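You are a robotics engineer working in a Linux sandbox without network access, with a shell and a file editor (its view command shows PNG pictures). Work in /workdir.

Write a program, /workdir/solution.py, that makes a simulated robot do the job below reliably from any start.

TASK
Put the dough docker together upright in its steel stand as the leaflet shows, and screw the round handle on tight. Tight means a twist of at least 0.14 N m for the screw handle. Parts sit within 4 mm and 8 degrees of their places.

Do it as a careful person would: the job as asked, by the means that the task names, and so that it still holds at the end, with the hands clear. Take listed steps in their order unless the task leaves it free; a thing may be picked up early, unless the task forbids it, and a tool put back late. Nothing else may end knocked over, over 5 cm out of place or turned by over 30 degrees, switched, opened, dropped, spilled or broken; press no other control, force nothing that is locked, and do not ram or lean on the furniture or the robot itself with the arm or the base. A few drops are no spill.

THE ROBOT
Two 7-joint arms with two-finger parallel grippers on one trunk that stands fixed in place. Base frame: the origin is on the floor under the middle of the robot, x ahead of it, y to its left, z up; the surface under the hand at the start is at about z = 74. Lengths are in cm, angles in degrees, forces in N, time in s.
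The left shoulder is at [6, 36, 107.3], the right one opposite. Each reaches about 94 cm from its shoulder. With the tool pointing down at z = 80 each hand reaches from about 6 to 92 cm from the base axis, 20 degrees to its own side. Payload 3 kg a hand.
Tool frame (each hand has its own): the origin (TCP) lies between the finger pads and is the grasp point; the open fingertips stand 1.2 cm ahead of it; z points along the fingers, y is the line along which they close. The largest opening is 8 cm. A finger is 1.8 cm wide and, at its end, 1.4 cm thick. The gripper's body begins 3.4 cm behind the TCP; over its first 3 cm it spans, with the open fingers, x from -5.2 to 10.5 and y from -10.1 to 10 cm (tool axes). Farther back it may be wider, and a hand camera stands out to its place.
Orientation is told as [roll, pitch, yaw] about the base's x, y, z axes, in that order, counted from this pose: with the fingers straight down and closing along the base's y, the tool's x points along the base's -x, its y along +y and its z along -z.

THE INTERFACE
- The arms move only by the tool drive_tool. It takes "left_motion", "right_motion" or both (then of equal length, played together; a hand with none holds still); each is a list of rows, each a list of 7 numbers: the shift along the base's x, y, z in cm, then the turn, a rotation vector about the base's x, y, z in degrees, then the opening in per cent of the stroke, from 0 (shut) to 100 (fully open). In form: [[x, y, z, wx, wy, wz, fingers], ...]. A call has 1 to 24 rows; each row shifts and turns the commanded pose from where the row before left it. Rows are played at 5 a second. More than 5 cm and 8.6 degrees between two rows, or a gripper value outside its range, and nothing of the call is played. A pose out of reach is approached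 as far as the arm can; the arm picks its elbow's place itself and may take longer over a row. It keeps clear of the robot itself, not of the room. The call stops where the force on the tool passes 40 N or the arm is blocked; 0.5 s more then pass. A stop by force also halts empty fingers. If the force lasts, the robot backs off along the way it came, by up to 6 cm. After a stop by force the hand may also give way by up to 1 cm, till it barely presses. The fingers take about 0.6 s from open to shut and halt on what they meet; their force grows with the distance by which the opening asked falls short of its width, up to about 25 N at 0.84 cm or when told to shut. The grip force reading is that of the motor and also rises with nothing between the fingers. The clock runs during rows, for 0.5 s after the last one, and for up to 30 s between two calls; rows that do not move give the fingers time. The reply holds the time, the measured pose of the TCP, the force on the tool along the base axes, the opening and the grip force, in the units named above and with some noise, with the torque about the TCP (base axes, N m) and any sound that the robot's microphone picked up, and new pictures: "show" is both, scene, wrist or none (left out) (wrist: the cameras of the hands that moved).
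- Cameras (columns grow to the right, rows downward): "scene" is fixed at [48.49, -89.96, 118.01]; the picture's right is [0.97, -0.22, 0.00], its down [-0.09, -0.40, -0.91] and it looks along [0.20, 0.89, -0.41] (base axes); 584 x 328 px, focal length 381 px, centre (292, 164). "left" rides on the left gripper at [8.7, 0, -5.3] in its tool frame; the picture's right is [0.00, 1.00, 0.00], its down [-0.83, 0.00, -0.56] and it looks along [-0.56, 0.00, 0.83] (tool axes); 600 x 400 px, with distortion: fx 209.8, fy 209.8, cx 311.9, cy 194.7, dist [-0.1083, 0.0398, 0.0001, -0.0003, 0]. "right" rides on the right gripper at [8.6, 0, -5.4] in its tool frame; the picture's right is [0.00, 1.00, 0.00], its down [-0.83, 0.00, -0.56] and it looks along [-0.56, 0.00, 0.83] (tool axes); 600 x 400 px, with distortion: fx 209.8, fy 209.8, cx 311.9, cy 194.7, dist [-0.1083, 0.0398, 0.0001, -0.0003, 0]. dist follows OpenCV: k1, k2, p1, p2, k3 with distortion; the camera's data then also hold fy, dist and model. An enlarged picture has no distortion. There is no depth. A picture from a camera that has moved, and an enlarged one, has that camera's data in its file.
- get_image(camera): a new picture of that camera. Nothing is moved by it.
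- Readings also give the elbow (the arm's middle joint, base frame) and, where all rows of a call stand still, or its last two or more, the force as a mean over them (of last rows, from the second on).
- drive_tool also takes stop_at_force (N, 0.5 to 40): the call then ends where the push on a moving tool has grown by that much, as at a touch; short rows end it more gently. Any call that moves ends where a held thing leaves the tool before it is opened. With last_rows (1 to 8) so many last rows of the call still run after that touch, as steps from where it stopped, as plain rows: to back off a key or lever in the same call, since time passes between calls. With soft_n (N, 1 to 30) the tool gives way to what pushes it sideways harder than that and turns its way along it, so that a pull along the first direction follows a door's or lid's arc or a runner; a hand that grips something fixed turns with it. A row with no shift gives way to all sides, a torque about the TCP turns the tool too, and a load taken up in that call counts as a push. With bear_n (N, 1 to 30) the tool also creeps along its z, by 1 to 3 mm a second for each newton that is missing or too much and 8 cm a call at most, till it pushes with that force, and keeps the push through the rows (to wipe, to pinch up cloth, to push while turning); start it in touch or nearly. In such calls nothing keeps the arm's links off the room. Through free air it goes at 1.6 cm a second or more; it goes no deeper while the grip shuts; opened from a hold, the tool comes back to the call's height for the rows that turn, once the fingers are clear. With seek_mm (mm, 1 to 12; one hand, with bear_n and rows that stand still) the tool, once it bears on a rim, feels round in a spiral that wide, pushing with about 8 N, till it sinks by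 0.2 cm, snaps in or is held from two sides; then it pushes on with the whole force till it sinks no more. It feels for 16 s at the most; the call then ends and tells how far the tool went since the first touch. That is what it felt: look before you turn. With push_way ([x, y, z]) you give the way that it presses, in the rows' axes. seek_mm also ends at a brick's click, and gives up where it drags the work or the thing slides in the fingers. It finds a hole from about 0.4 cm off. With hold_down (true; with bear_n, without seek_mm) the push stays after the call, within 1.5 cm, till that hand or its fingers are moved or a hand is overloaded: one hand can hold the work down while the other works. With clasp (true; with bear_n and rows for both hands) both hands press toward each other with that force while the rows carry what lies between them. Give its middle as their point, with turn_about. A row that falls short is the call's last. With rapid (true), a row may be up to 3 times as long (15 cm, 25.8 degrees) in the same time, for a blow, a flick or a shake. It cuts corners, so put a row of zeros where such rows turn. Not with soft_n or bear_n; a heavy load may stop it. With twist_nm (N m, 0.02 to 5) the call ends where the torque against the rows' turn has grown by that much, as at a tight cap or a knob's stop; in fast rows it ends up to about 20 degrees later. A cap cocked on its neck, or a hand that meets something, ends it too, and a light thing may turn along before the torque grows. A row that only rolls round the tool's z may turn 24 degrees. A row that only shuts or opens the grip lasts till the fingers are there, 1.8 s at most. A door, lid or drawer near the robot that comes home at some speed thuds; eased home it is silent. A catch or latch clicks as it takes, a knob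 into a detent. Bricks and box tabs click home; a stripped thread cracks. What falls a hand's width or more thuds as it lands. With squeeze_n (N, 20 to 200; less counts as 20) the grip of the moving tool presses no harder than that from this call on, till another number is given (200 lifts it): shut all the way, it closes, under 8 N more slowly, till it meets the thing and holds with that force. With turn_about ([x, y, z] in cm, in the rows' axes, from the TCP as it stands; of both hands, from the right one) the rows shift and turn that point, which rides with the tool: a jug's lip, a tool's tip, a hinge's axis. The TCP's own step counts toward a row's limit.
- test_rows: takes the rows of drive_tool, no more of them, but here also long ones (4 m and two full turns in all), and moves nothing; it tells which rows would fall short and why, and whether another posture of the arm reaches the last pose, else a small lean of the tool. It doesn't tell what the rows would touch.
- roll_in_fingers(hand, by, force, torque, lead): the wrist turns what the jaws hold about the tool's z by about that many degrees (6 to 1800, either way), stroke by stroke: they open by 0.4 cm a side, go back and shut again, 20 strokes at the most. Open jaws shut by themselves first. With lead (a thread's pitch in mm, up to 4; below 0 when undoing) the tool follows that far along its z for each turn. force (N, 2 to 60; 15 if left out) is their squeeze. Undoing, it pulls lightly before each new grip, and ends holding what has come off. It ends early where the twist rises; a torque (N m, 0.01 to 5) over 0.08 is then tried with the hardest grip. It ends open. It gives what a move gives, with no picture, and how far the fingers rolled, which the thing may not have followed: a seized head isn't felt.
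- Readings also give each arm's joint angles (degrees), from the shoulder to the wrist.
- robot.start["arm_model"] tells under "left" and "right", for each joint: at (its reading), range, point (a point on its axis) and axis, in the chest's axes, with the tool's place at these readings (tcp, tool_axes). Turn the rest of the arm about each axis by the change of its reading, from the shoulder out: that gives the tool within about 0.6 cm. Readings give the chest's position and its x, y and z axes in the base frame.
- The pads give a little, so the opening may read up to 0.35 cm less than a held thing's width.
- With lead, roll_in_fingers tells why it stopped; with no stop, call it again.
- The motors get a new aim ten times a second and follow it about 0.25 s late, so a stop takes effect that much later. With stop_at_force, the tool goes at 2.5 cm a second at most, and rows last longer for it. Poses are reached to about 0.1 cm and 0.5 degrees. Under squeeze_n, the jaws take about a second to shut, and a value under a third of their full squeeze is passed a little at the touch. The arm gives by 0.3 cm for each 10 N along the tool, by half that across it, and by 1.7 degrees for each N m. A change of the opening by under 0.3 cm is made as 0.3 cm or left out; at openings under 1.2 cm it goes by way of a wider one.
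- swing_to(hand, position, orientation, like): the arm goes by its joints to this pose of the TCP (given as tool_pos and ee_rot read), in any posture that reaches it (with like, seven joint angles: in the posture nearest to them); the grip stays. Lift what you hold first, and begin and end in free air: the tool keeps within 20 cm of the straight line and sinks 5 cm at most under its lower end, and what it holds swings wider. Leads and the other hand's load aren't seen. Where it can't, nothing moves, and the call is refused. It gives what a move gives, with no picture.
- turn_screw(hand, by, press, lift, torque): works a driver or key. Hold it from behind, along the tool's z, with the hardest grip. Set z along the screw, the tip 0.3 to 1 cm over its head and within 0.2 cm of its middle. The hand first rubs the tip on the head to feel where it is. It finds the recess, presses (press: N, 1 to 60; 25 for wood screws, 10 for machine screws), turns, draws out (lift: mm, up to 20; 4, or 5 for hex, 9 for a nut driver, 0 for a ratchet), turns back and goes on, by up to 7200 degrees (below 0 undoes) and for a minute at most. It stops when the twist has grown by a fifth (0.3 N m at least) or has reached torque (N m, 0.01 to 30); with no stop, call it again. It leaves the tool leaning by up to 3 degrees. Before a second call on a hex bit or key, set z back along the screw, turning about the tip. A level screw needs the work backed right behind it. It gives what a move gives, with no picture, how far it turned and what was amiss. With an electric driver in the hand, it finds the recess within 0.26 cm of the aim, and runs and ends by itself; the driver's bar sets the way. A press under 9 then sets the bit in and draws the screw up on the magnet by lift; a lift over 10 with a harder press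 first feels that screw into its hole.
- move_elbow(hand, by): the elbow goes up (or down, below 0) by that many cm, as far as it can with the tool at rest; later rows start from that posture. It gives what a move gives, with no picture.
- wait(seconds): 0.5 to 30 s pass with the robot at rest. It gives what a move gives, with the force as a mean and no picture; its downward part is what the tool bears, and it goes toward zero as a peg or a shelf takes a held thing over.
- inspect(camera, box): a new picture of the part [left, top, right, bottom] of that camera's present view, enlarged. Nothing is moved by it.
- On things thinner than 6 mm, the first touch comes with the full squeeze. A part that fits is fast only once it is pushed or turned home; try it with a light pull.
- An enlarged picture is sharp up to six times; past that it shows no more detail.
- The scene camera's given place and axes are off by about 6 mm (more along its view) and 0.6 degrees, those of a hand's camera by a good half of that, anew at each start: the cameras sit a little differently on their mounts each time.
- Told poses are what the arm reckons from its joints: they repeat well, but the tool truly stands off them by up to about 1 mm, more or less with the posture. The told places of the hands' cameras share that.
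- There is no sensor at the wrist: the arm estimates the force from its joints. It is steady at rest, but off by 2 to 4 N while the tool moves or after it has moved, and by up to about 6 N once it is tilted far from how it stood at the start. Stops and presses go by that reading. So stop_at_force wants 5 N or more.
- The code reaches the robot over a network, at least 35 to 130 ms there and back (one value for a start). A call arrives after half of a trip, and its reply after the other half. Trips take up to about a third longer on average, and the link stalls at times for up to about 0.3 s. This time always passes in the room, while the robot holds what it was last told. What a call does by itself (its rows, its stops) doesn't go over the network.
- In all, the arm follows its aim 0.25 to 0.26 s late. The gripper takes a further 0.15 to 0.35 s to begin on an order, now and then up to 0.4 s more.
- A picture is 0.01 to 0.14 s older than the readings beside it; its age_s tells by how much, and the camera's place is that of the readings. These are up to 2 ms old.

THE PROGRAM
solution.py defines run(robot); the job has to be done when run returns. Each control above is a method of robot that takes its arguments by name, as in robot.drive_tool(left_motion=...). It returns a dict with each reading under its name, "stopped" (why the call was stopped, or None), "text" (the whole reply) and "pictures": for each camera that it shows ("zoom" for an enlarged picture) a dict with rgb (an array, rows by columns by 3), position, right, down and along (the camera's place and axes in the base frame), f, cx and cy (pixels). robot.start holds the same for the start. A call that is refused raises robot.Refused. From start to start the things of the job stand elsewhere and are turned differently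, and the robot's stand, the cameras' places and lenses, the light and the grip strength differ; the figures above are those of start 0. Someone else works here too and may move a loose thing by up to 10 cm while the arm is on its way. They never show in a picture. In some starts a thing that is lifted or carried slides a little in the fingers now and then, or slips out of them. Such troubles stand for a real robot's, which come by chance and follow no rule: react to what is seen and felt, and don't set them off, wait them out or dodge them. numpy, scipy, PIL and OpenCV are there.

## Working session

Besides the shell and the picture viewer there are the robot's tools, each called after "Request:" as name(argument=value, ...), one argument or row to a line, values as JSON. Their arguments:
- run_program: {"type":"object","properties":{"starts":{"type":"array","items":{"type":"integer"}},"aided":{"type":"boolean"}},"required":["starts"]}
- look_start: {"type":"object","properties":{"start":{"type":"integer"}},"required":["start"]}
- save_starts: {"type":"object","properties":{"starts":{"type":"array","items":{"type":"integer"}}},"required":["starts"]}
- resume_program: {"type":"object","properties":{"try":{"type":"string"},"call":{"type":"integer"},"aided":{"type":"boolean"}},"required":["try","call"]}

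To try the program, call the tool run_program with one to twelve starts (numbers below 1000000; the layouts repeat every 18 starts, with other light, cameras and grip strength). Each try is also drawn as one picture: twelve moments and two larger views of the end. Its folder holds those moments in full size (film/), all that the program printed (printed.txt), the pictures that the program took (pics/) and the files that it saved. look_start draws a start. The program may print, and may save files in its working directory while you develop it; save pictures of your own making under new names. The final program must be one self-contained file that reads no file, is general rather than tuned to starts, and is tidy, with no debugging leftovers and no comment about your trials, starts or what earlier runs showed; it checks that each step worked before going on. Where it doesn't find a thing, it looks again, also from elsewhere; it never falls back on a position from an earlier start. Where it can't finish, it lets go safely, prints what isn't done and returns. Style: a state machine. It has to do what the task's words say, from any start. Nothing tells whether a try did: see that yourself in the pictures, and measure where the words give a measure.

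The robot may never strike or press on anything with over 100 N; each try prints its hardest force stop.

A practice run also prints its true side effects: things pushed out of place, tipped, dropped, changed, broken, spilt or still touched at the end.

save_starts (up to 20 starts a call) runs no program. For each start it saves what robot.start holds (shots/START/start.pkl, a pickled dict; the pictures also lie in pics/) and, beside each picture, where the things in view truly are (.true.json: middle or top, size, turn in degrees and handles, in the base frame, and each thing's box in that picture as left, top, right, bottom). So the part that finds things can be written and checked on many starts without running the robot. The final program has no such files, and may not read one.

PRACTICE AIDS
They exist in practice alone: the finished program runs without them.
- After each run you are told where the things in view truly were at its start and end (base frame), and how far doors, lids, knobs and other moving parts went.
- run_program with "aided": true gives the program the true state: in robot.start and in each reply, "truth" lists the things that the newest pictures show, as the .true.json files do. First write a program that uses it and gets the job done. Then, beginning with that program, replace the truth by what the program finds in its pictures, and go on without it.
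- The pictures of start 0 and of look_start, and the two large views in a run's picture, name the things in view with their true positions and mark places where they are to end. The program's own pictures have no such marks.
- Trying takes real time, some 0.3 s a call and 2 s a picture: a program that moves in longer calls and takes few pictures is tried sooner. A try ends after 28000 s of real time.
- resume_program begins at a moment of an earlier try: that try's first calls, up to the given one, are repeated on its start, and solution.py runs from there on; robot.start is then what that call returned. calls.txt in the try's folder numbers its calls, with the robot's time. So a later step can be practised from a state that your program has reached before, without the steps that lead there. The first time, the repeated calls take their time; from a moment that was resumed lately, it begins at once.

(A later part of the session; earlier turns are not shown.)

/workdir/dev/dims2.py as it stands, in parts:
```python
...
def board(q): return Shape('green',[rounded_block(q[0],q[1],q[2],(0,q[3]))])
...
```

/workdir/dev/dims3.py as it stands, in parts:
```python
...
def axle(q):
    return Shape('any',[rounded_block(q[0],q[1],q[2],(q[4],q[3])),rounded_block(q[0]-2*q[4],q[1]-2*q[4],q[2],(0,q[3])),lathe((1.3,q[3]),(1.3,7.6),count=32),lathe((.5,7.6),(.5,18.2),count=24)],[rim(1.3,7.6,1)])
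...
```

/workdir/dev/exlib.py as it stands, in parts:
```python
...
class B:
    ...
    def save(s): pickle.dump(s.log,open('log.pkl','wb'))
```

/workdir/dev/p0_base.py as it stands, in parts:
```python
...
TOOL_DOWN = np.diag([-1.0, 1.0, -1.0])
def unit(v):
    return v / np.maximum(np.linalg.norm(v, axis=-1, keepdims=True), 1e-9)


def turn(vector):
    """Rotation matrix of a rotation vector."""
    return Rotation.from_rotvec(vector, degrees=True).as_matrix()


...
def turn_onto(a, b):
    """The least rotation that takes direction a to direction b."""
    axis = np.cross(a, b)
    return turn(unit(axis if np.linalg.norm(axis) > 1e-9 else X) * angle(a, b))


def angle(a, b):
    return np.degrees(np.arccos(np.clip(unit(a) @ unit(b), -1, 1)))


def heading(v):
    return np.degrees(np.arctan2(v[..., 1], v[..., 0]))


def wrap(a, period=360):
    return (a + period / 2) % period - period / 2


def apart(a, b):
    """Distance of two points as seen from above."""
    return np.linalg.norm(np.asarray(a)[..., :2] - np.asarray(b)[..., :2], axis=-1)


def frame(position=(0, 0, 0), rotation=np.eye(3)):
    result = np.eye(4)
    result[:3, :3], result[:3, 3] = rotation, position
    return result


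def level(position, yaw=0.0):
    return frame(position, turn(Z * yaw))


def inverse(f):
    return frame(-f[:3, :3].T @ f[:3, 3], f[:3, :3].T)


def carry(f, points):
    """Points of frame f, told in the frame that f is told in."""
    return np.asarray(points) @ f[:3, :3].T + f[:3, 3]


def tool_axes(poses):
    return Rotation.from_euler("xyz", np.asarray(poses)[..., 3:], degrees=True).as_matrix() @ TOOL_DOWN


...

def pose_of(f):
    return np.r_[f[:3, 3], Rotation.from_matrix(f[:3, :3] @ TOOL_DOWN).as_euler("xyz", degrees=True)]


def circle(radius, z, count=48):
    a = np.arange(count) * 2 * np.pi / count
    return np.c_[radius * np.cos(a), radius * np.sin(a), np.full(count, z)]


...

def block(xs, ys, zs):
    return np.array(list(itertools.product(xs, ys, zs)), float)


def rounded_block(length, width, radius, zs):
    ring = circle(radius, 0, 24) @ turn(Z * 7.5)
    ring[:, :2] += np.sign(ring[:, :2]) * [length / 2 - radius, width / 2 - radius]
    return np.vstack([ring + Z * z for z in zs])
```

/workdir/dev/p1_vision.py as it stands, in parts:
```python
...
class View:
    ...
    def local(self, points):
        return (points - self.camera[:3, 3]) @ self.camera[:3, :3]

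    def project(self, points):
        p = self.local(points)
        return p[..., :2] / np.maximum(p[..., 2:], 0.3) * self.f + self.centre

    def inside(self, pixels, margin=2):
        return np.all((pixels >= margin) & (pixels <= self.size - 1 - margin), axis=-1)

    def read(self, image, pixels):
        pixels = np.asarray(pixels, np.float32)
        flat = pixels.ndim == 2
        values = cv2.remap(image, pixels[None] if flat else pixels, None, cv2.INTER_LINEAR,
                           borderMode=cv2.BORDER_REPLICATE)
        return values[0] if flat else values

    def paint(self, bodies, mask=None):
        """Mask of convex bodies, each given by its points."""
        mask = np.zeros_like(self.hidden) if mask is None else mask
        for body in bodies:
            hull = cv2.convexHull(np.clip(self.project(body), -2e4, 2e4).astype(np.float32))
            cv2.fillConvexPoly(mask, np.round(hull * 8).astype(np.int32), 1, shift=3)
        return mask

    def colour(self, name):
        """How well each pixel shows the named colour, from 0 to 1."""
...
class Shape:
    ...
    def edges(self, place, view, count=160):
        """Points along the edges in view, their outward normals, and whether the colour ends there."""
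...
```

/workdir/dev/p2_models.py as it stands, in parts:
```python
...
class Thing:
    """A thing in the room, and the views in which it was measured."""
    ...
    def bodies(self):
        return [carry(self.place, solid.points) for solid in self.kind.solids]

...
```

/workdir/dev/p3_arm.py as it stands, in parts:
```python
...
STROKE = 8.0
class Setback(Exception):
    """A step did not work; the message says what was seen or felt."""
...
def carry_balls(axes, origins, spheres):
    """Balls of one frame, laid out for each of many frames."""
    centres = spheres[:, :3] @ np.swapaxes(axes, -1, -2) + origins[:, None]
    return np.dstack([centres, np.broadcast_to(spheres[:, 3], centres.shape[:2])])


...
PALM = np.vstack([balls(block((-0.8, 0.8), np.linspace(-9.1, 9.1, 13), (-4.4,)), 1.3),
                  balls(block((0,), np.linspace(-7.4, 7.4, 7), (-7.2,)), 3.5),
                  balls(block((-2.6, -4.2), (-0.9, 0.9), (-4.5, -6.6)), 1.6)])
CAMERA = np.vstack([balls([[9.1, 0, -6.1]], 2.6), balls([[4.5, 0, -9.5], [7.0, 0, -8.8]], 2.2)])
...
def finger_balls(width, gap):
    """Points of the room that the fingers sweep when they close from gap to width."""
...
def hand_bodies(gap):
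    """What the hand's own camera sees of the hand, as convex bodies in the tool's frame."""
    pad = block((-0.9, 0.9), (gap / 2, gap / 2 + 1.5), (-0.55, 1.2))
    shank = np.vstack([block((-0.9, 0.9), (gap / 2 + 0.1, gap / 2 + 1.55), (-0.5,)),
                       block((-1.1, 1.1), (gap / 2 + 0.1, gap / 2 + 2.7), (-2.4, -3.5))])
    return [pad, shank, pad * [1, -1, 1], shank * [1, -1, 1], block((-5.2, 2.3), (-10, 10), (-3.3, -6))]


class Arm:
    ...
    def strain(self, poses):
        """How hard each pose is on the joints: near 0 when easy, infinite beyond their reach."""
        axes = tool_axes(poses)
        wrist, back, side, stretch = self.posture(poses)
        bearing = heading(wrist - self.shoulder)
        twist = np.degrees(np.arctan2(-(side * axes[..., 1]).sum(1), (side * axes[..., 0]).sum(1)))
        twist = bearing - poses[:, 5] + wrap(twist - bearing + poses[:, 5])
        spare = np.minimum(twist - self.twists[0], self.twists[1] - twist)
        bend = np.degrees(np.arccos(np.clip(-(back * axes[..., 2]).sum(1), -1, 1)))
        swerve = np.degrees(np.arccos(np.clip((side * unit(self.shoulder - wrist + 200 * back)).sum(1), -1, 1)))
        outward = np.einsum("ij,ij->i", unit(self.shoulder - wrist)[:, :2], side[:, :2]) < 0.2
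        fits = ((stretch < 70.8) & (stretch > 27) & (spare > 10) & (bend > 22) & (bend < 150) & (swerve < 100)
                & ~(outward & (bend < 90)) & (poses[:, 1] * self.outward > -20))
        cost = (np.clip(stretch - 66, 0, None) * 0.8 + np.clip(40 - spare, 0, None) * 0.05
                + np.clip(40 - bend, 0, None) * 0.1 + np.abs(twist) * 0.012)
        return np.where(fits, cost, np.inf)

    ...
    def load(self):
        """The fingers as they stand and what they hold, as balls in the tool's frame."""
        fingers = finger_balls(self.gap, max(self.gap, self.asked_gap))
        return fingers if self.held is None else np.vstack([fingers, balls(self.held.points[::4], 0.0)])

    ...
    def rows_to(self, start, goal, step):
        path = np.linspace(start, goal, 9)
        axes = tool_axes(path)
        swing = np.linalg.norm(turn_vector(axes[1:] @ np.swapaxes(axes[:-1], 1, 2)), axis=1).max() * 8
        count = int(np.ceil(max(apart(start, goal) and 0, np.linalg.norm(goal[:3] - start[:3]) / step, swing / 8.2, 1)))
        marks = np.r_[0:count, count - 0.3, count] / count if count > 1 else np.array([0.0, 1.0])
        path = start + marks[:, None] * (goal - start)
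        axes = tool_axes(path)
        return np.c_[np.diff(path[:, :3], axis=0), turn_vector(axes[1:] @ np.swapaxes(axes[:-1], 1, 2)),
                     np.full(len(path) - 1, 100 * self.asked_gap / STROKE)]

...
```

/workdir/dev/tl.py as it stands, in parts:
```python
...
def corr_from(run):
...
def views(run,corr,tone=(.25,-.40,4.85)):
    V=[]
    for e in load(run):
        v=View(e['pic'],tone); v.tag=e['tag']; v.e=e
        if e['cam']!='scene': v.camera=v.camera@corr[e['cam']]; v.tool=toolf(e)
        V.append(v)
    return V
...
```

View /tmp/m.png

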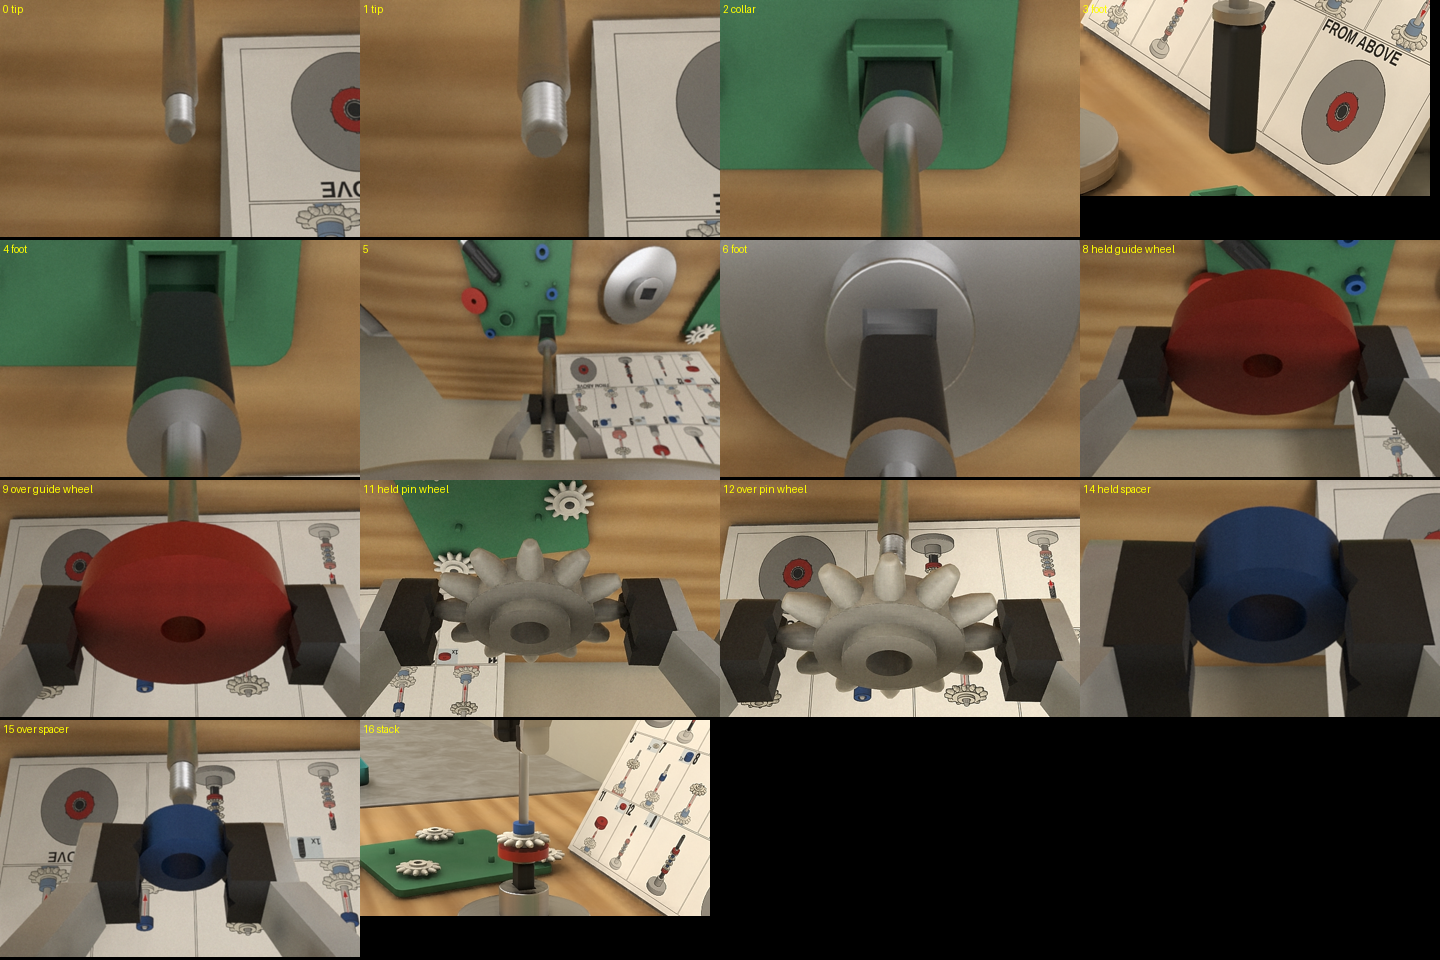

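```bash
cd /workdir
python3 - <<'E'
import re
s=open('dev/p3_arm.py').read()
s=s.replace("count = int(np.ceil(max(apart(start, goal) and 0, np.linalg.norm(goal[:3] - start[:3]) / step, swing / 8.2, 1)))","count = int(np.ceil(max(np.linalg.norm(goal[:3] - start[:3]) / step, swing / 8.2, 1)))")
a=s.index("        swerve = np.degrees"); b=s.index("        cost = (np.clip(stretch")
s=s[:a]+"""        upright = (side * unit(unit(self.shoulder - wrist) * [1, 1, 0])).sum(1) + side[:, 2] > -0.3
        fits = ((stretch > 27) & (stretch < 70.8) & (spare > 10) & (bend > 22) & (bend < 150) & upright
                & (poses[:, 1] * self.outward > -20))
"""+s[b:]
s=s.replace("""        upright = (side * unit(unit(self.shoulder - wrist) * [1, 1, 0])).sum(1) + side[:, 2] > -0.3
        fits = ((stretch > 27) & (stretch < 70.8) & (spare > 10) & (bend > 22) & (bend < 150) & upright
                & (poses[:, 1] * self.outward > -20))
""","""        unflipped = (np.cross(axes[..., 2], side) * np.cross(self.shoulder - wrist, Z)).sum(1) > 0.25 * stretch
        fits = ((stretch > 27) & (stretch < 70.8) & (spare > 10) & (bend > 22) & (bend < 150) & unflipped
                & (poses[:, 1] * self.outward > -20))
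""")
open('dev/p3_arm.py','w').write(s)
s=open('dev/p0_base.py').read()
s=s.replace('''def pose_of(f):
    return np.r_[f[:3, 3], Rotation.from_matrix(f[:3, :3] @ TOOL_DOWN).as_euler("xyz", degrees=True)]
''','''def pose_of(f):
    turns = Rotation.from_matrix(f[..., :3, :3] @ TOOL_DOWN).as_euler("xyz", degrees=True)
    return np.concatenate([f[..., :3, 3], turns], axis=-1)


def shifted(pose, shift):
    return np.asarray(pose) + np.r_[shift, 0, 0, 0]
''')
s=s.replace('''def frame(position=(0, 0, 0), rotation=np.eye(3)):
    result = np.eye(4)
    result[:3, :3], result[:3, 3] = rotation, position
    return result
''','''def frame(position=(0, 0, 0), rotation=np.eye(3)):
    """One frame, or many of many positions or rotations."""
    result = np.zeros(np.broadcast_shapes(np.shape(position)[:-1], np.shape(rotation)[:-2]) + (4, 4))
    result[..., :3, :3], result[..., :3, 3], result[..., 3, 3] = rotation, position, 1
    return result
''')
s=s.replace('''def level(position, yaw=0.0):
    return frame(position, turn(Z * yaw))
''','''def level(position, yaw=0.0):
    return frame(position, turn(np.multiply.outer(yaw, Z)))
''')
s=s.replace('''def block(xs, ys, zs):
    return np.array(list(itertools.product(xs, ys, zs)), float)


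def rounded_block(length, width, radius, zs):
    ring = circle(radius, 0, 24) @ turn(Z * 7.5)
    ring[:, :2] += np.sign(ring[:, :2]) * [length / 2 - radius, width / 2 - radius]
    return np.vstack([ring + Z * z for z in zs])
''','''def block(*values):
    """Every combination of the given values, one in each row."""
    return np.array(list(itertools.product(*values)), float)
''')
open('dev/p0_base.py','w').write(s)
E
cat > dev/p4_scene.py <<'E'
# ---------------------------------------------------------------- the table, and where a hand can go on it


class Scene:
    """What is known of the table and of the things on it."""

    def __init__(self, arms):
        self.arms = arms
        self.table = 74.0
        self.stand = self.leaflet = None
        self.boards, self.loose, self.built = [], [], []
        self.bare = np.zeros((0, 3))  # places with bare table all round them

    @property
    def fixtures(self):
        return [thing for thing in (self.stand, self.leaflet, *self.boards, *self.built) if thing]

    def distance(self, points, without=()):
        """How far each point is from the table and from all on it."""
        result = points[..., 2] - self.table
        for thing in self.fixtures + self.loose:
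            if thing not in without:
                corners = thing.points
                near = np.all((points > corners.min(0) - 10) & (points < corners.max(0) + 10), axis=-1)
                result[near] = np.minimum(result[near], thing.distance(points[near]))
        return result

    def room(self, spheres, without=()):
        return (self.distance(spheres[..., :3], without) - spheres[..., 3]).min(-1)

    def rate(self, arm, frames, fingers, without=()):
        """The poses of many tool frames and the cost of each: infinite where out of reach or touching."""
        options = pose_of(frames) + np.multiply.outer([-360, 0, 360], [0, 0, 0, 0, 0, 1])[:, None]
        strain = np.maximum(*[arm.strain(shifted(options, Z * up).reshape(-1, 6)) for up in (0, 5)]).reshape(3, -1)
        poses, cost = options[strain.argmin(0), np.arange(len(frames))], strain.min(0)
        open_ = np.flatnonzero(np.isfinite(cost))
        if len(open_):
            body = arm.body(poses[open_], fingers)
            clear = self.room(body, without) > 0.1
            cost[open_[~clear]] = np.inf
            cost[open_[clear]] += 14 * np.clip(0.62 - self.room(body[clear] + [0, 0, 0.5, 0], without), 0, None)
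        return poses, cost

    def route(self, arm, goal, without=()):
        """A clear way to a pose: straight if that will do, else up, across and down."""
        here, fingers = arm.aim, arm.load()
        lowest = max(min(here[2], goal[2]), self.table + 9)
        routes = [[goal]] if apart(here, goal) < 1 or min(here[2], goal[2]) >= lowest else []
        for height in np.arange(lowest, self.table + 42, 3.0):
            routes.append([shifted(pose, Z * max(height - pose[2], 0)) for pose in (here, goal)] + [goal])
        ends = self.room(arm.body(np.array([here, goal]), fingers), without)
        for route in routes:
            a, b = ([here] + route)[-2:] if len(route) == 1 else route[:2]
            path = np.linspace(a, b, int(max(np.linalg.norm((b - a)[:3]) / 1.5, np.abs(b - a)[3:].max() / 6)) + 2)
            if self.room(arm.body(path, fingers), without).min() >= min(2.2, ends.min() - 0.05 if len(route) == 1 else 9):
                return [pose for pose, last in zip(route, [here] + route) if np.abs(pose - last).max() > 1e-6] or [goal]
        raise Setback(f"there is no clear way for the {arm.side} arm")

    # ---- where the parts belong

    def seat(self, kind):
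        """The frame in which the next part ends."""
        stand = self.stand.place
        if kind is AXLE:
            return level(stand[:3, 3] + Z * (SOCKET_FLOOR - AXLE.low), heading(stand[:, 0]))
        height = COLLAR_TOP + sum(part.kind.high - part.kind.low for part in self.built[1:]) - kind.low
        return level(carry(self.built[0].place, Z * height), heading(stand[:, 0]))

    def plan_mount(self, arm, kind, held):
        """The best yaw at which a part, held so, goes in its place: (cost, yaw, pose)."""
        if angle(-Z, held[:3, 2]) > (6 if kind is HANDLE else 48):
            return np.inf, None, None
        seat = self.seat(kind)
        position = seat[:3, 3] + Z
        if kind is not AXLE:
            position[2] = max(position[2], self.built[0].place[2, 3] - 2.5)
        yaws = heading(seat[:, 0]) + np.arange(0, 360, kind.period)
        poses, cost = self.rate(arm, level(position, yaws) @ inverse(held), finger_balls(kind.width, kind.width + 1))
        best = np.argmin(cost)
        return cost[best] + 0.06 * angle(-Z, held[:3, 2]), yaws[best], poses[best]

    def free_spots(self, arm, kind):
        """Places where a part can be put down, with how well an arm could then take it to the axle."""
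        spots = self.bare[np.isfinite(arm.strain(np.c_[self.bare + 2 * Z, np.zeros((len(self.bare), 3))]))]
        things = self.fixtures + self.loose
        space = np.min([thing.distance(spots + 0.6 * Z) for thing in things], axis=0)
        cost = np.where(space > kind.radius + 2.5, np.clip(kind.radius + 9 - space, 0, None), np.inf)
        upright = np.zeros((len(spots) + 1, 6))
        upright[:, :3] = np.vstack([spots + 2 * Z, self.stand.place[:3, 3] + 25 * Z])
        onward = [other.strain(upright) for other in self.arms]
        cost += np.min([strain[:-1] + strain[-1] for strain in onward], axis=0) + 0.05 * apart(spots, upright[-1])
        chosen = []
        for i in np.argsort(cost):
            if np.isfinite(cost[i]) and len(chosen) < 6 and all(apart(spots[i], spots[j]) > 6 for j in chosen):
                chosen.append(i)
        return spots[chosen], cost[chosen]

    def plan_set_down(self, arm, kind, held):
        """The best way to put a part down so that it can be taken better: (cost, pose, its frame there)."""
        spots, spot_cost = self.free_spots(arm, kind)
        if not len(spots):
            return np.inf, None, None
        slants = {HANDLE: (0, -90, 90), AXLE: (-90, 90)}.get(kind, range(-50, 51, 10))
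        square = turn(-Z * pose_of(inverse(held))[5])
        spot, yaw, slant = block(range(len(spots)), range(0, 360, 15), slants).T
        spot = spot.astype(int)
        axes = turn(np.outer(yaw, Z)) @ turn(np.outer(slant, Y)) @ square
        heights = -(axes[:, 2] @ kind.points.T).min(1)
        places = frame(spots[spot] + np.outer(heights, Z), axes)
        tools = frame(Z * 0.25) @ places @ inverse(held)
        poses, cost = self.rate(arm, tools, finger_balls(kind.width, min(kind.width + 2, STROKE)))
        cost += spot_cost[spot] + 30 + np.where(np.abs(poses[:, 4]) > 76, np.inf, 0.04 * np.abs(poses[:, 4]))
        if kind in (HANDLE, AXLE):
            askew = np.abs(wrap(heading(axes[:, :, 2]) - heading(spots[spot] - arm.shoulder)))
            cost += (slant != 0) * (40 + 0.1 * askew + 0.5 * np.abs(apart(spots[spot], arm.shoulder) - 50))
        else:
            cost += 0.1 * np.abs(slant)
        best = np.argmin(cost)
        return cost[best], shifted(poses[best], -0.25 * Z), places[best]

    # ---- how to take a part

    def sunk(self, part):
        """How far a part seems sunk into what it rests on, which only the arm's own errors can make it."""
        points = part.points
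        outer = apart(part.kind.points, (0, 0)) > min(1.0, 0.8 * part.kind.radius)
        return np.clip(-self.distance(points[outer], [part]).min(), -0.25, 0.35)

    def grasps(self, arm, part):
        """All ways to take a part, cheapest first: (cost, the part's frame in the tool's, pose, gap)."""
        kind, place = part.kind, frame(Z * self.sunk(part)) @ part.place
        azimuth, tilt, grip, lift = block(kind.azimuths, range(-140, 141, 10), kind.grips, LIFTS).T
        axes = place[:3, :3] @ turn(np.outer(azimuth, Z)) @ turn(np.outer(tilt, Y)) @ TOOL_DOWN
        upward = unit(Z - axes[:, 2, 1:2] * axes[..., 1])
        tools = frame(carry(place, np.outer(grip, Z)) + lift[:, None] * upward, axes)
        lean, roll = np.degrees(np.arccos(np.clip(-axes[:, 2, 2], -1, 1))), np.degrees(np.arcsin(np.abs(axes[:, 2, 1])))
        on_pad = lift * np.abs((upward * axes[..., 0]).sum(1)) < 0.57
        keep = np.flatnonzero(on_pad & (lean < 58) & (roll < 24))
        found = []
        for play, penalty in ((0.9, 0), (0.4, 2.5)):
            gap = kind.width + 2 * play
            poses, cost = self.rate(arm, tools[keep], finger_balls(kind.width, gap), [part])
            palm = carry_balls(axes[keep], tools[keep, :3, 3], np.vstack([PALM, CAMERA]))
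            cost[(kind.distance(carry(inverse(place), palm[..., :3])) - palm[..., 3]).min(1) < 0] = np.inf
            cost += penalty + 0.04 * lean[keep] + 0.12 * roll[keep] + 3 * lift[keep]
            found += [(cost[i], inverse(tools[k]) @ place, poses[i], gap) for i, k in enumerate(keep) if cost[i] < np.inf]
        return sorted(found, key=lambda grasp: grasp[0])

    def plan_pick(self, part):
        """The best arm and grasp for a part, with a view to what comes after: (arm, held, pose, gap)."""
        best, least, kind = None, np.inf, part.kind
        for arm in self.arms:
            onward = {}
            for cost, held, pose, gap in self.grasps(arm, part):
                if cost >= least:
                    break
                key = tuple(np.round(held[:3, :3].ravel() if kind is AXLE else held[:3, 2], 2))
                if key not in onward:
                    onward[key] = self.plan_mount(arm, kind, held)[0]
                    if np.isinf(onward[key]) and cost + 30 < least:
                        onward[key] = self.plan_set_down(arm, kind, held)[0]
                if cost + onward[key] < least:
                    best, least = (arm, held, pose, gap), cost + onward[key]
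        return best

    # ---- where to look from

    def vantages(self, arm, points, attitude, height, without=(), used=()):
        """Two poses at this attitude and height from which the camera sees the points well and from two sides."""
        middle, axes = points.mean(0), tool_axes(np.r_[0, 0, 0, attitude])
        camera = frame(rotation=axes) @ arm.mount
        drop = height + camera[2, 3] - middle[2]
        slope, bearing = block((0.2, 0.45, 0.7, 1.0, 1.4), range(-180, 180, 20)).T
        eyes = middle + drop * (slope[:, None] * turn(np.outer(bearing + attitude[2], Z))[..., 0] + Z)
        poses = np.c_[eyes - camera[:3, 3], np.tile(attitude, (len(eyes), 1))]
        marks = points[::max(1, len(points) // 13)]
        pixels = arm.pixels((marks - eyes[:, None]) @ camera[:3, :3])
        seen = np.all((pixels > 12) & (pixels < np.array(arm.lens["rgb"].shape[1::-1]) - 12), axis=-1)
        lengths = np.linalg.norm(eyes[:, None] - marks, axis=-1)[..., None, None]
        rays = marks[:, None] + unit(eyes[:, None] - marks)[:, :, None] * (0.8 + (lengths - 5) * np.linspace(0, 1, 36)[:, None])
        seen &= self.distance(rays, without).min(-1) > 0.1
        near = (rays - poses[:, None, None, :3]) @ axes
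        seen &= ~np.any([np.all((near > body.min(0) - 0.3) & (near < body.max(0) + 0.3), axis=-1).any(-1)
                         for body in hand_bodies(arm.asked_gap) + (arm.held.bodies if arm.held else [])], axis=0)
        worth = 3 * seen.mean(1) - 0.5 * np.abs(slope - 0.6) - 0.02 * arm.strain(poses)
        worth -= sum(0.6 * (np.linalg.norm(eyes - view.camera[:3, 3], axis=1) < 0.25 * drop) for view in used)
        worth[(self.room(arm.body(poses, arm.load())) < 1.5) | (seen.mean(1) < 0.4)] = -np.inf
        sight = unit(eyes - middle)
        pairs = worth[:, None] + worth + np.minimum(np.degrees(np.arccos(np.clip(sight @ sight.T, -1, 1))), 45) / 25
        pairs -= 0.003 * apart(poses, arm.aim)[:, None]
        if not np.isfinite(pairs.max()):
            return []
        return [poses[i] for i in np.unravel_index(np.argmax(pairs), pairs.shape)]


LIFTS = (0.3, 0.5, 0.7, 0.85, 1.0, 1.12)  # how far the TCP may stand over the place that is gripped


E
cat > dev/p5_find.py <<'E'
# ---------------------------------------------------------------- finding things

CELL = 0.4
GRID = block(np.arange(26, 104, CELL), np.arange(-76, 76, CELL), (0,)).reshape(195, 380, 3)


def wood_tone(views, table):
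    """The colour of the table top in these views."""
    samples = []
    for view in views:
        pixels = view.project(GRID[20:130:3, 60:-60:3].reshape(-1, 3) + Z * table)
        logs = view.read(view.logs, pixels[view.inside(pixels)])
        samples.append(np.c_[logs[:, 0] - logs[:, 1], logs[:, 2] - logs[:, 1], logs.mean(1)])
    samples = np.vstack(samples)
    red, blue = samples[:, 0], samples[:, 1]
    return tuple(np.median(samples[(red - blue > 0.4) & (red > 0.05) & (red < 0.55)], axis=0))


class Plan:
    """The table as seen from above, pieced together from several views."""

    def __init__(self, views, screens=()):
        self.views = views
        self.masks = [cv2.dilate(view.paint([body for body in screens if view.local(body)[:, 2].min() > 1],
                                            view.hidden.copy()), np.ones((5, 5), np.uint8)) for view in views]

    def show(self, colour, height):
        """How well each cell shows a colour at that height; cells that no view has seen give 0."""
        points, total, weights = GRID + Z * height, 0.0, 0.004
        for view, mask in zip(self.views, self.masks):
            pixels, ray = view.project(points), view.camera[:3, 3] - points
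            weight = view.inside(pixels) * (view.read(mask, pixels) == 0) * unit(ray)[..., 2] ** 4
            total, weights = total + weight * view.read(view.colour(colour), pixels), weights + weight
        return (total / weights).astype(np.float32)


def match(image, inner, outer, weight=1.0):
    """For each cell, the image's mean in one region round it less that in another; regions are tests of (x, y)."""
    x, y = np.mgrid[-64:65, -64:65] * CELL
    kernel = inner(x, y) / np.sum(inner(x, y)) - weight * outer(x, y) / np.sum(outer(x, y))
    return cv2.filter2D(image, -1, kernel.astype(np.float32), borderType=cv2.BORDER_CONSTANT)


def band(near, far):
    return lambda x, y: (np.hypot(x, y) >= near) & (np.hypot(x, y) < far)


def peaks(image, least, spacing, height):
    """The places where an image peaks, the highest first."""
    cells = np.argwhere((image == ndimage.maximum_filter(image, int(spacing / CELL) | 1)) & (image > least))
    found = []
    for i, j in sorted(cells, key=lambda cell: -image[tuple(cell)]):
        if all(apart(GRID[i, j], other) > spacing for other in found):
            found.append(GRID[i, j] + Z * height)
    return found


def fit_standing(kind, views, guesses):
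    """Fit a thing that stands level on the table to the views that show it largest."""
    best, most = None, 0.3
    for guess in guesses:
        thing = Thing(kind, guess)
        shown = [len(kind.shape.edges(guess, view, 900)[0]) for view in views]
        sights = [(views[i], kind.shape) for i in np.argsort(shown)[-3:] if shown[i] > 0.4 * max(shown)]
        thing.place, score = fit(sights, guess, [1.5, 1.5, 0.15, 0.05, 0.05, 3], reaches=(10, 8, 5, 4, 3), search=1.2)
        thing.score = score
        if score > most:
            best, most = thing, score
    return best


def find_stand(views, table):
    likeness = match(Plan(views).show("grey", table + 2), band(0, 6.5), band(8, 9.5))
    return fit_standing(STAND, views, [level(spot) for spot in peaks(likeness, 0.3, 10, table)[:2]])


def find_leaflet(views, table):
    likeness = match(Plan(views).show("pale", table), lambda x, y: (x > 0) & (x < 3) & (np.abs(y) < 21),
                     lambda x, y: (x > -2) & (x < 1) & (np.abs(y) < 25) & ((x < 0) | (np.abs(y) > 22.5)))
    guesses = [frame(spot, turn(Z * yaw) @ turn(-Y * LEAFLET_LEAN))
               for spot in peaks(likeness, 0.3, 10, table)[:1] for yaw in (-4, 0, 4)]
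    return fit_standing(LEAFLET, views, guesses)


def find_boards(views, table):
    """The two boards, the one with the axle's holder first."""
    green = cv2.morphologyEx(np.uint8(Plan(views).show("green", table + 1.2) > 0.5), cv2.MORPH_OPEN, np.ones((3, 3)))
    labels, count = ndimage.label(green)
    guesses = []
    for label in 1 + np.argsort(ndimage.sum(green, labels, range(1, count + 1)))[::-1][:2]:
        (x, y), sides, yaw = cv2.minAreaRect(GRID[labels == label][:, :2].astype(np.float32))
        if min(sides) > 15:
            guesses.append(level((x, y, table), wrap(yaw, 90)))
    pairs = [[fit_standing(kind, views, [guess]) for kind, guess in zip((AXLE_BOARD, PIN_BOARD), order)]
             for order in itertools.permutations(guesses, 2)]
    return max((pair for pair in pairs if all(pair)), key=lambda pair: sum(board.score for board in pair), default=[])


def find_loose(plan, table):
    """Where parts seem to lie, by their colour and size."""
    height = table + 1.6
    likeness = {GUIDE: match(plan.show("red", height), band(0.6, 2.2), band(4, 5), 0.5),
                SPACER: match(plan.show("blue", height), band(0, 1.1), band(2.5, 3.5), 0.5),
                PIN_WHEEL: match(plan.show("pale", height), band(0, 2.2), band(3.6, 4.8)),
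                HANDLE: match(plan.show("black", height), band(0, 1.4), band(4.4, 5.6), 1.5)}
    likeness[HANDLE] = cv2.GaussianBlur(np.maximum(likeness[HANDLE], 0), (0, 0), 1.0 / CELL) * 2
    return [Thing(kind, frame(spot)) for kind, image in likeness.items()
            for spot in peaks(image, 0.3, max(1.7 * kind.radius, kind.high * 1.5), height)[:ORDER.count(kind) + 2]]


def resting_turns(kind):
    """The ways in which a part may lie, as rough rotations."""
    def tipped(slant, count, period=360):
        return [turn(Z * a) @ turn(Y * slant) for a in np.arange(count) * period / count]

    if kind is HANDLE:
        return tipped(90, 12) + [np.eye(3), turn(Y * 180)]
    if kind is AXLE:
        return [lying @ turn(Z * a) for lying in tipped(92, 24) for a in (0, 90)]
    if kind is PIN_WHEEL:
        return [turn_onto(Z, lean[:, 2]) @ turn(Z * a) for lean in [np.eye(3)] + tipped(25, 5) for a in (0, 10, 20)]
    return [np.eye(3)] + tipped(45 if kind is SPACER else 25, 6) + tipped(90, 4, 180)


def fit_part(kind, views, guesses, spread=(1, 1, 1, 15, 15, 15), search=1.3):
    """The best of the fits of a part from several guesses: (frame, score)."""
    sights = [(view, kind.shape) for view in views]
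    rough = sorted((fit(sights, guess, spread, reaches=(18, 12, 8, 5), search=search) for guess in guesses),
                   key=lambda result: -result[1])
    place, score = max((fit(sights, place, spread, reaches=(8, 5, 4, 3)) for place, _ in rough[:3]),
                       key=lambda result: result[1])
    if kind not in (HANDLE, AXLE) and place[2, 2] < 0:
        place = place @ frame(rotation=turn(X * 180))
    return place, score


E
cat > dev/t_survey.py <<'E'
exec(open('/workdir/dev/tl.py').read())
C=corr_from('004_start4'); W=[v for v in views('006_start4',C) if v.tag=='wide']
t=time.time()
for v in W:
    v.hidden=cv2.dilate(v.paint([carry(v.tool,b) for b in hand_bodies(8)]),np.ones((9,9),np.uint8))
for h in('left','right'):
    g=[v for v in W if v.e['cam']==h]; tone=wood_tone(g,74); print(h,tone)
    for v in g: v.tone=tone
S=find_stand(W,74); print('stand',S.place[:3,3],S.score,time.time()-t)
L=find_leaflet(W,74); print('leaf',L.place[:3,3],heading(L.place[:,1])-90,L.score,time.time()-t)
B=find_boards(W,74); print([(b.kind.name,b.place[:3,3],heading(b.place[:,0]),b.score) for b in B],time.time()-t)
ax=Thing(AXLE,B[0].place@frame((7,5.5,20.8)))
P=Plan(W,S.bodies+ax.bodies+[carry(L.place,LEAFLET.shape.bodies[0])])
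for p in find_loose(P,74): print(p.kind.name,p.place[:2,3])
print(time.time()-t)
ims=[np.uint8(255*np.dstack([P.show(a,75.6) for a in g])) for g in(('red','green','blue'),('pale','black','black'))]
Image.fromarray(np.vstack(ims)).resize((760,780)).save('/tmp/m.png')
E
python3 dev/t_survey.py
```

```text
left (np.float32(0.25337481), np.float32(-0.43311024), np.float32(4.8184786))
right (np.float32(0.24643993), np.float32(-0.40660572), np.float32(4.740056))
stand [64.508 -3.535 73.749] 0.737000483755252 0.1763920783996582
leaf [80.096  1.453 74.169] 1.4809120993602676 0.7193240850086734 0.3543972969055176
[('axle board', array([ 63.42 , -27.632,  73.672]), np.float64(-0.13577973100580348), np.float64(0.7680602193930846)), ('pin wheel board', array([62.666, 21.881, 73.72 ]), np.float64(9.264238086143667), np.float64(0.800120316034321))] 0.582615852355957
guide wheel [ 66.4 -37.2]
guide wheel [ 45.6 -31.6]
spacer [ 74.  -35.6]
spacer [ 58.4 -22.8]
spacer [ 65.2 -21.2]
pin wheel [74.  16.4]
pin wheel [63.2 30.4]
pin wheel [57.6 16. ]
pin wheel [48.4 26.8]
pin wheel [102.   21.6]
pin wheel [94.4 21.6]
handle [ 60.  -33.6]
handle [ 47.2 -64.8]
handle [46.  55.6]
1.2402219772338867
```

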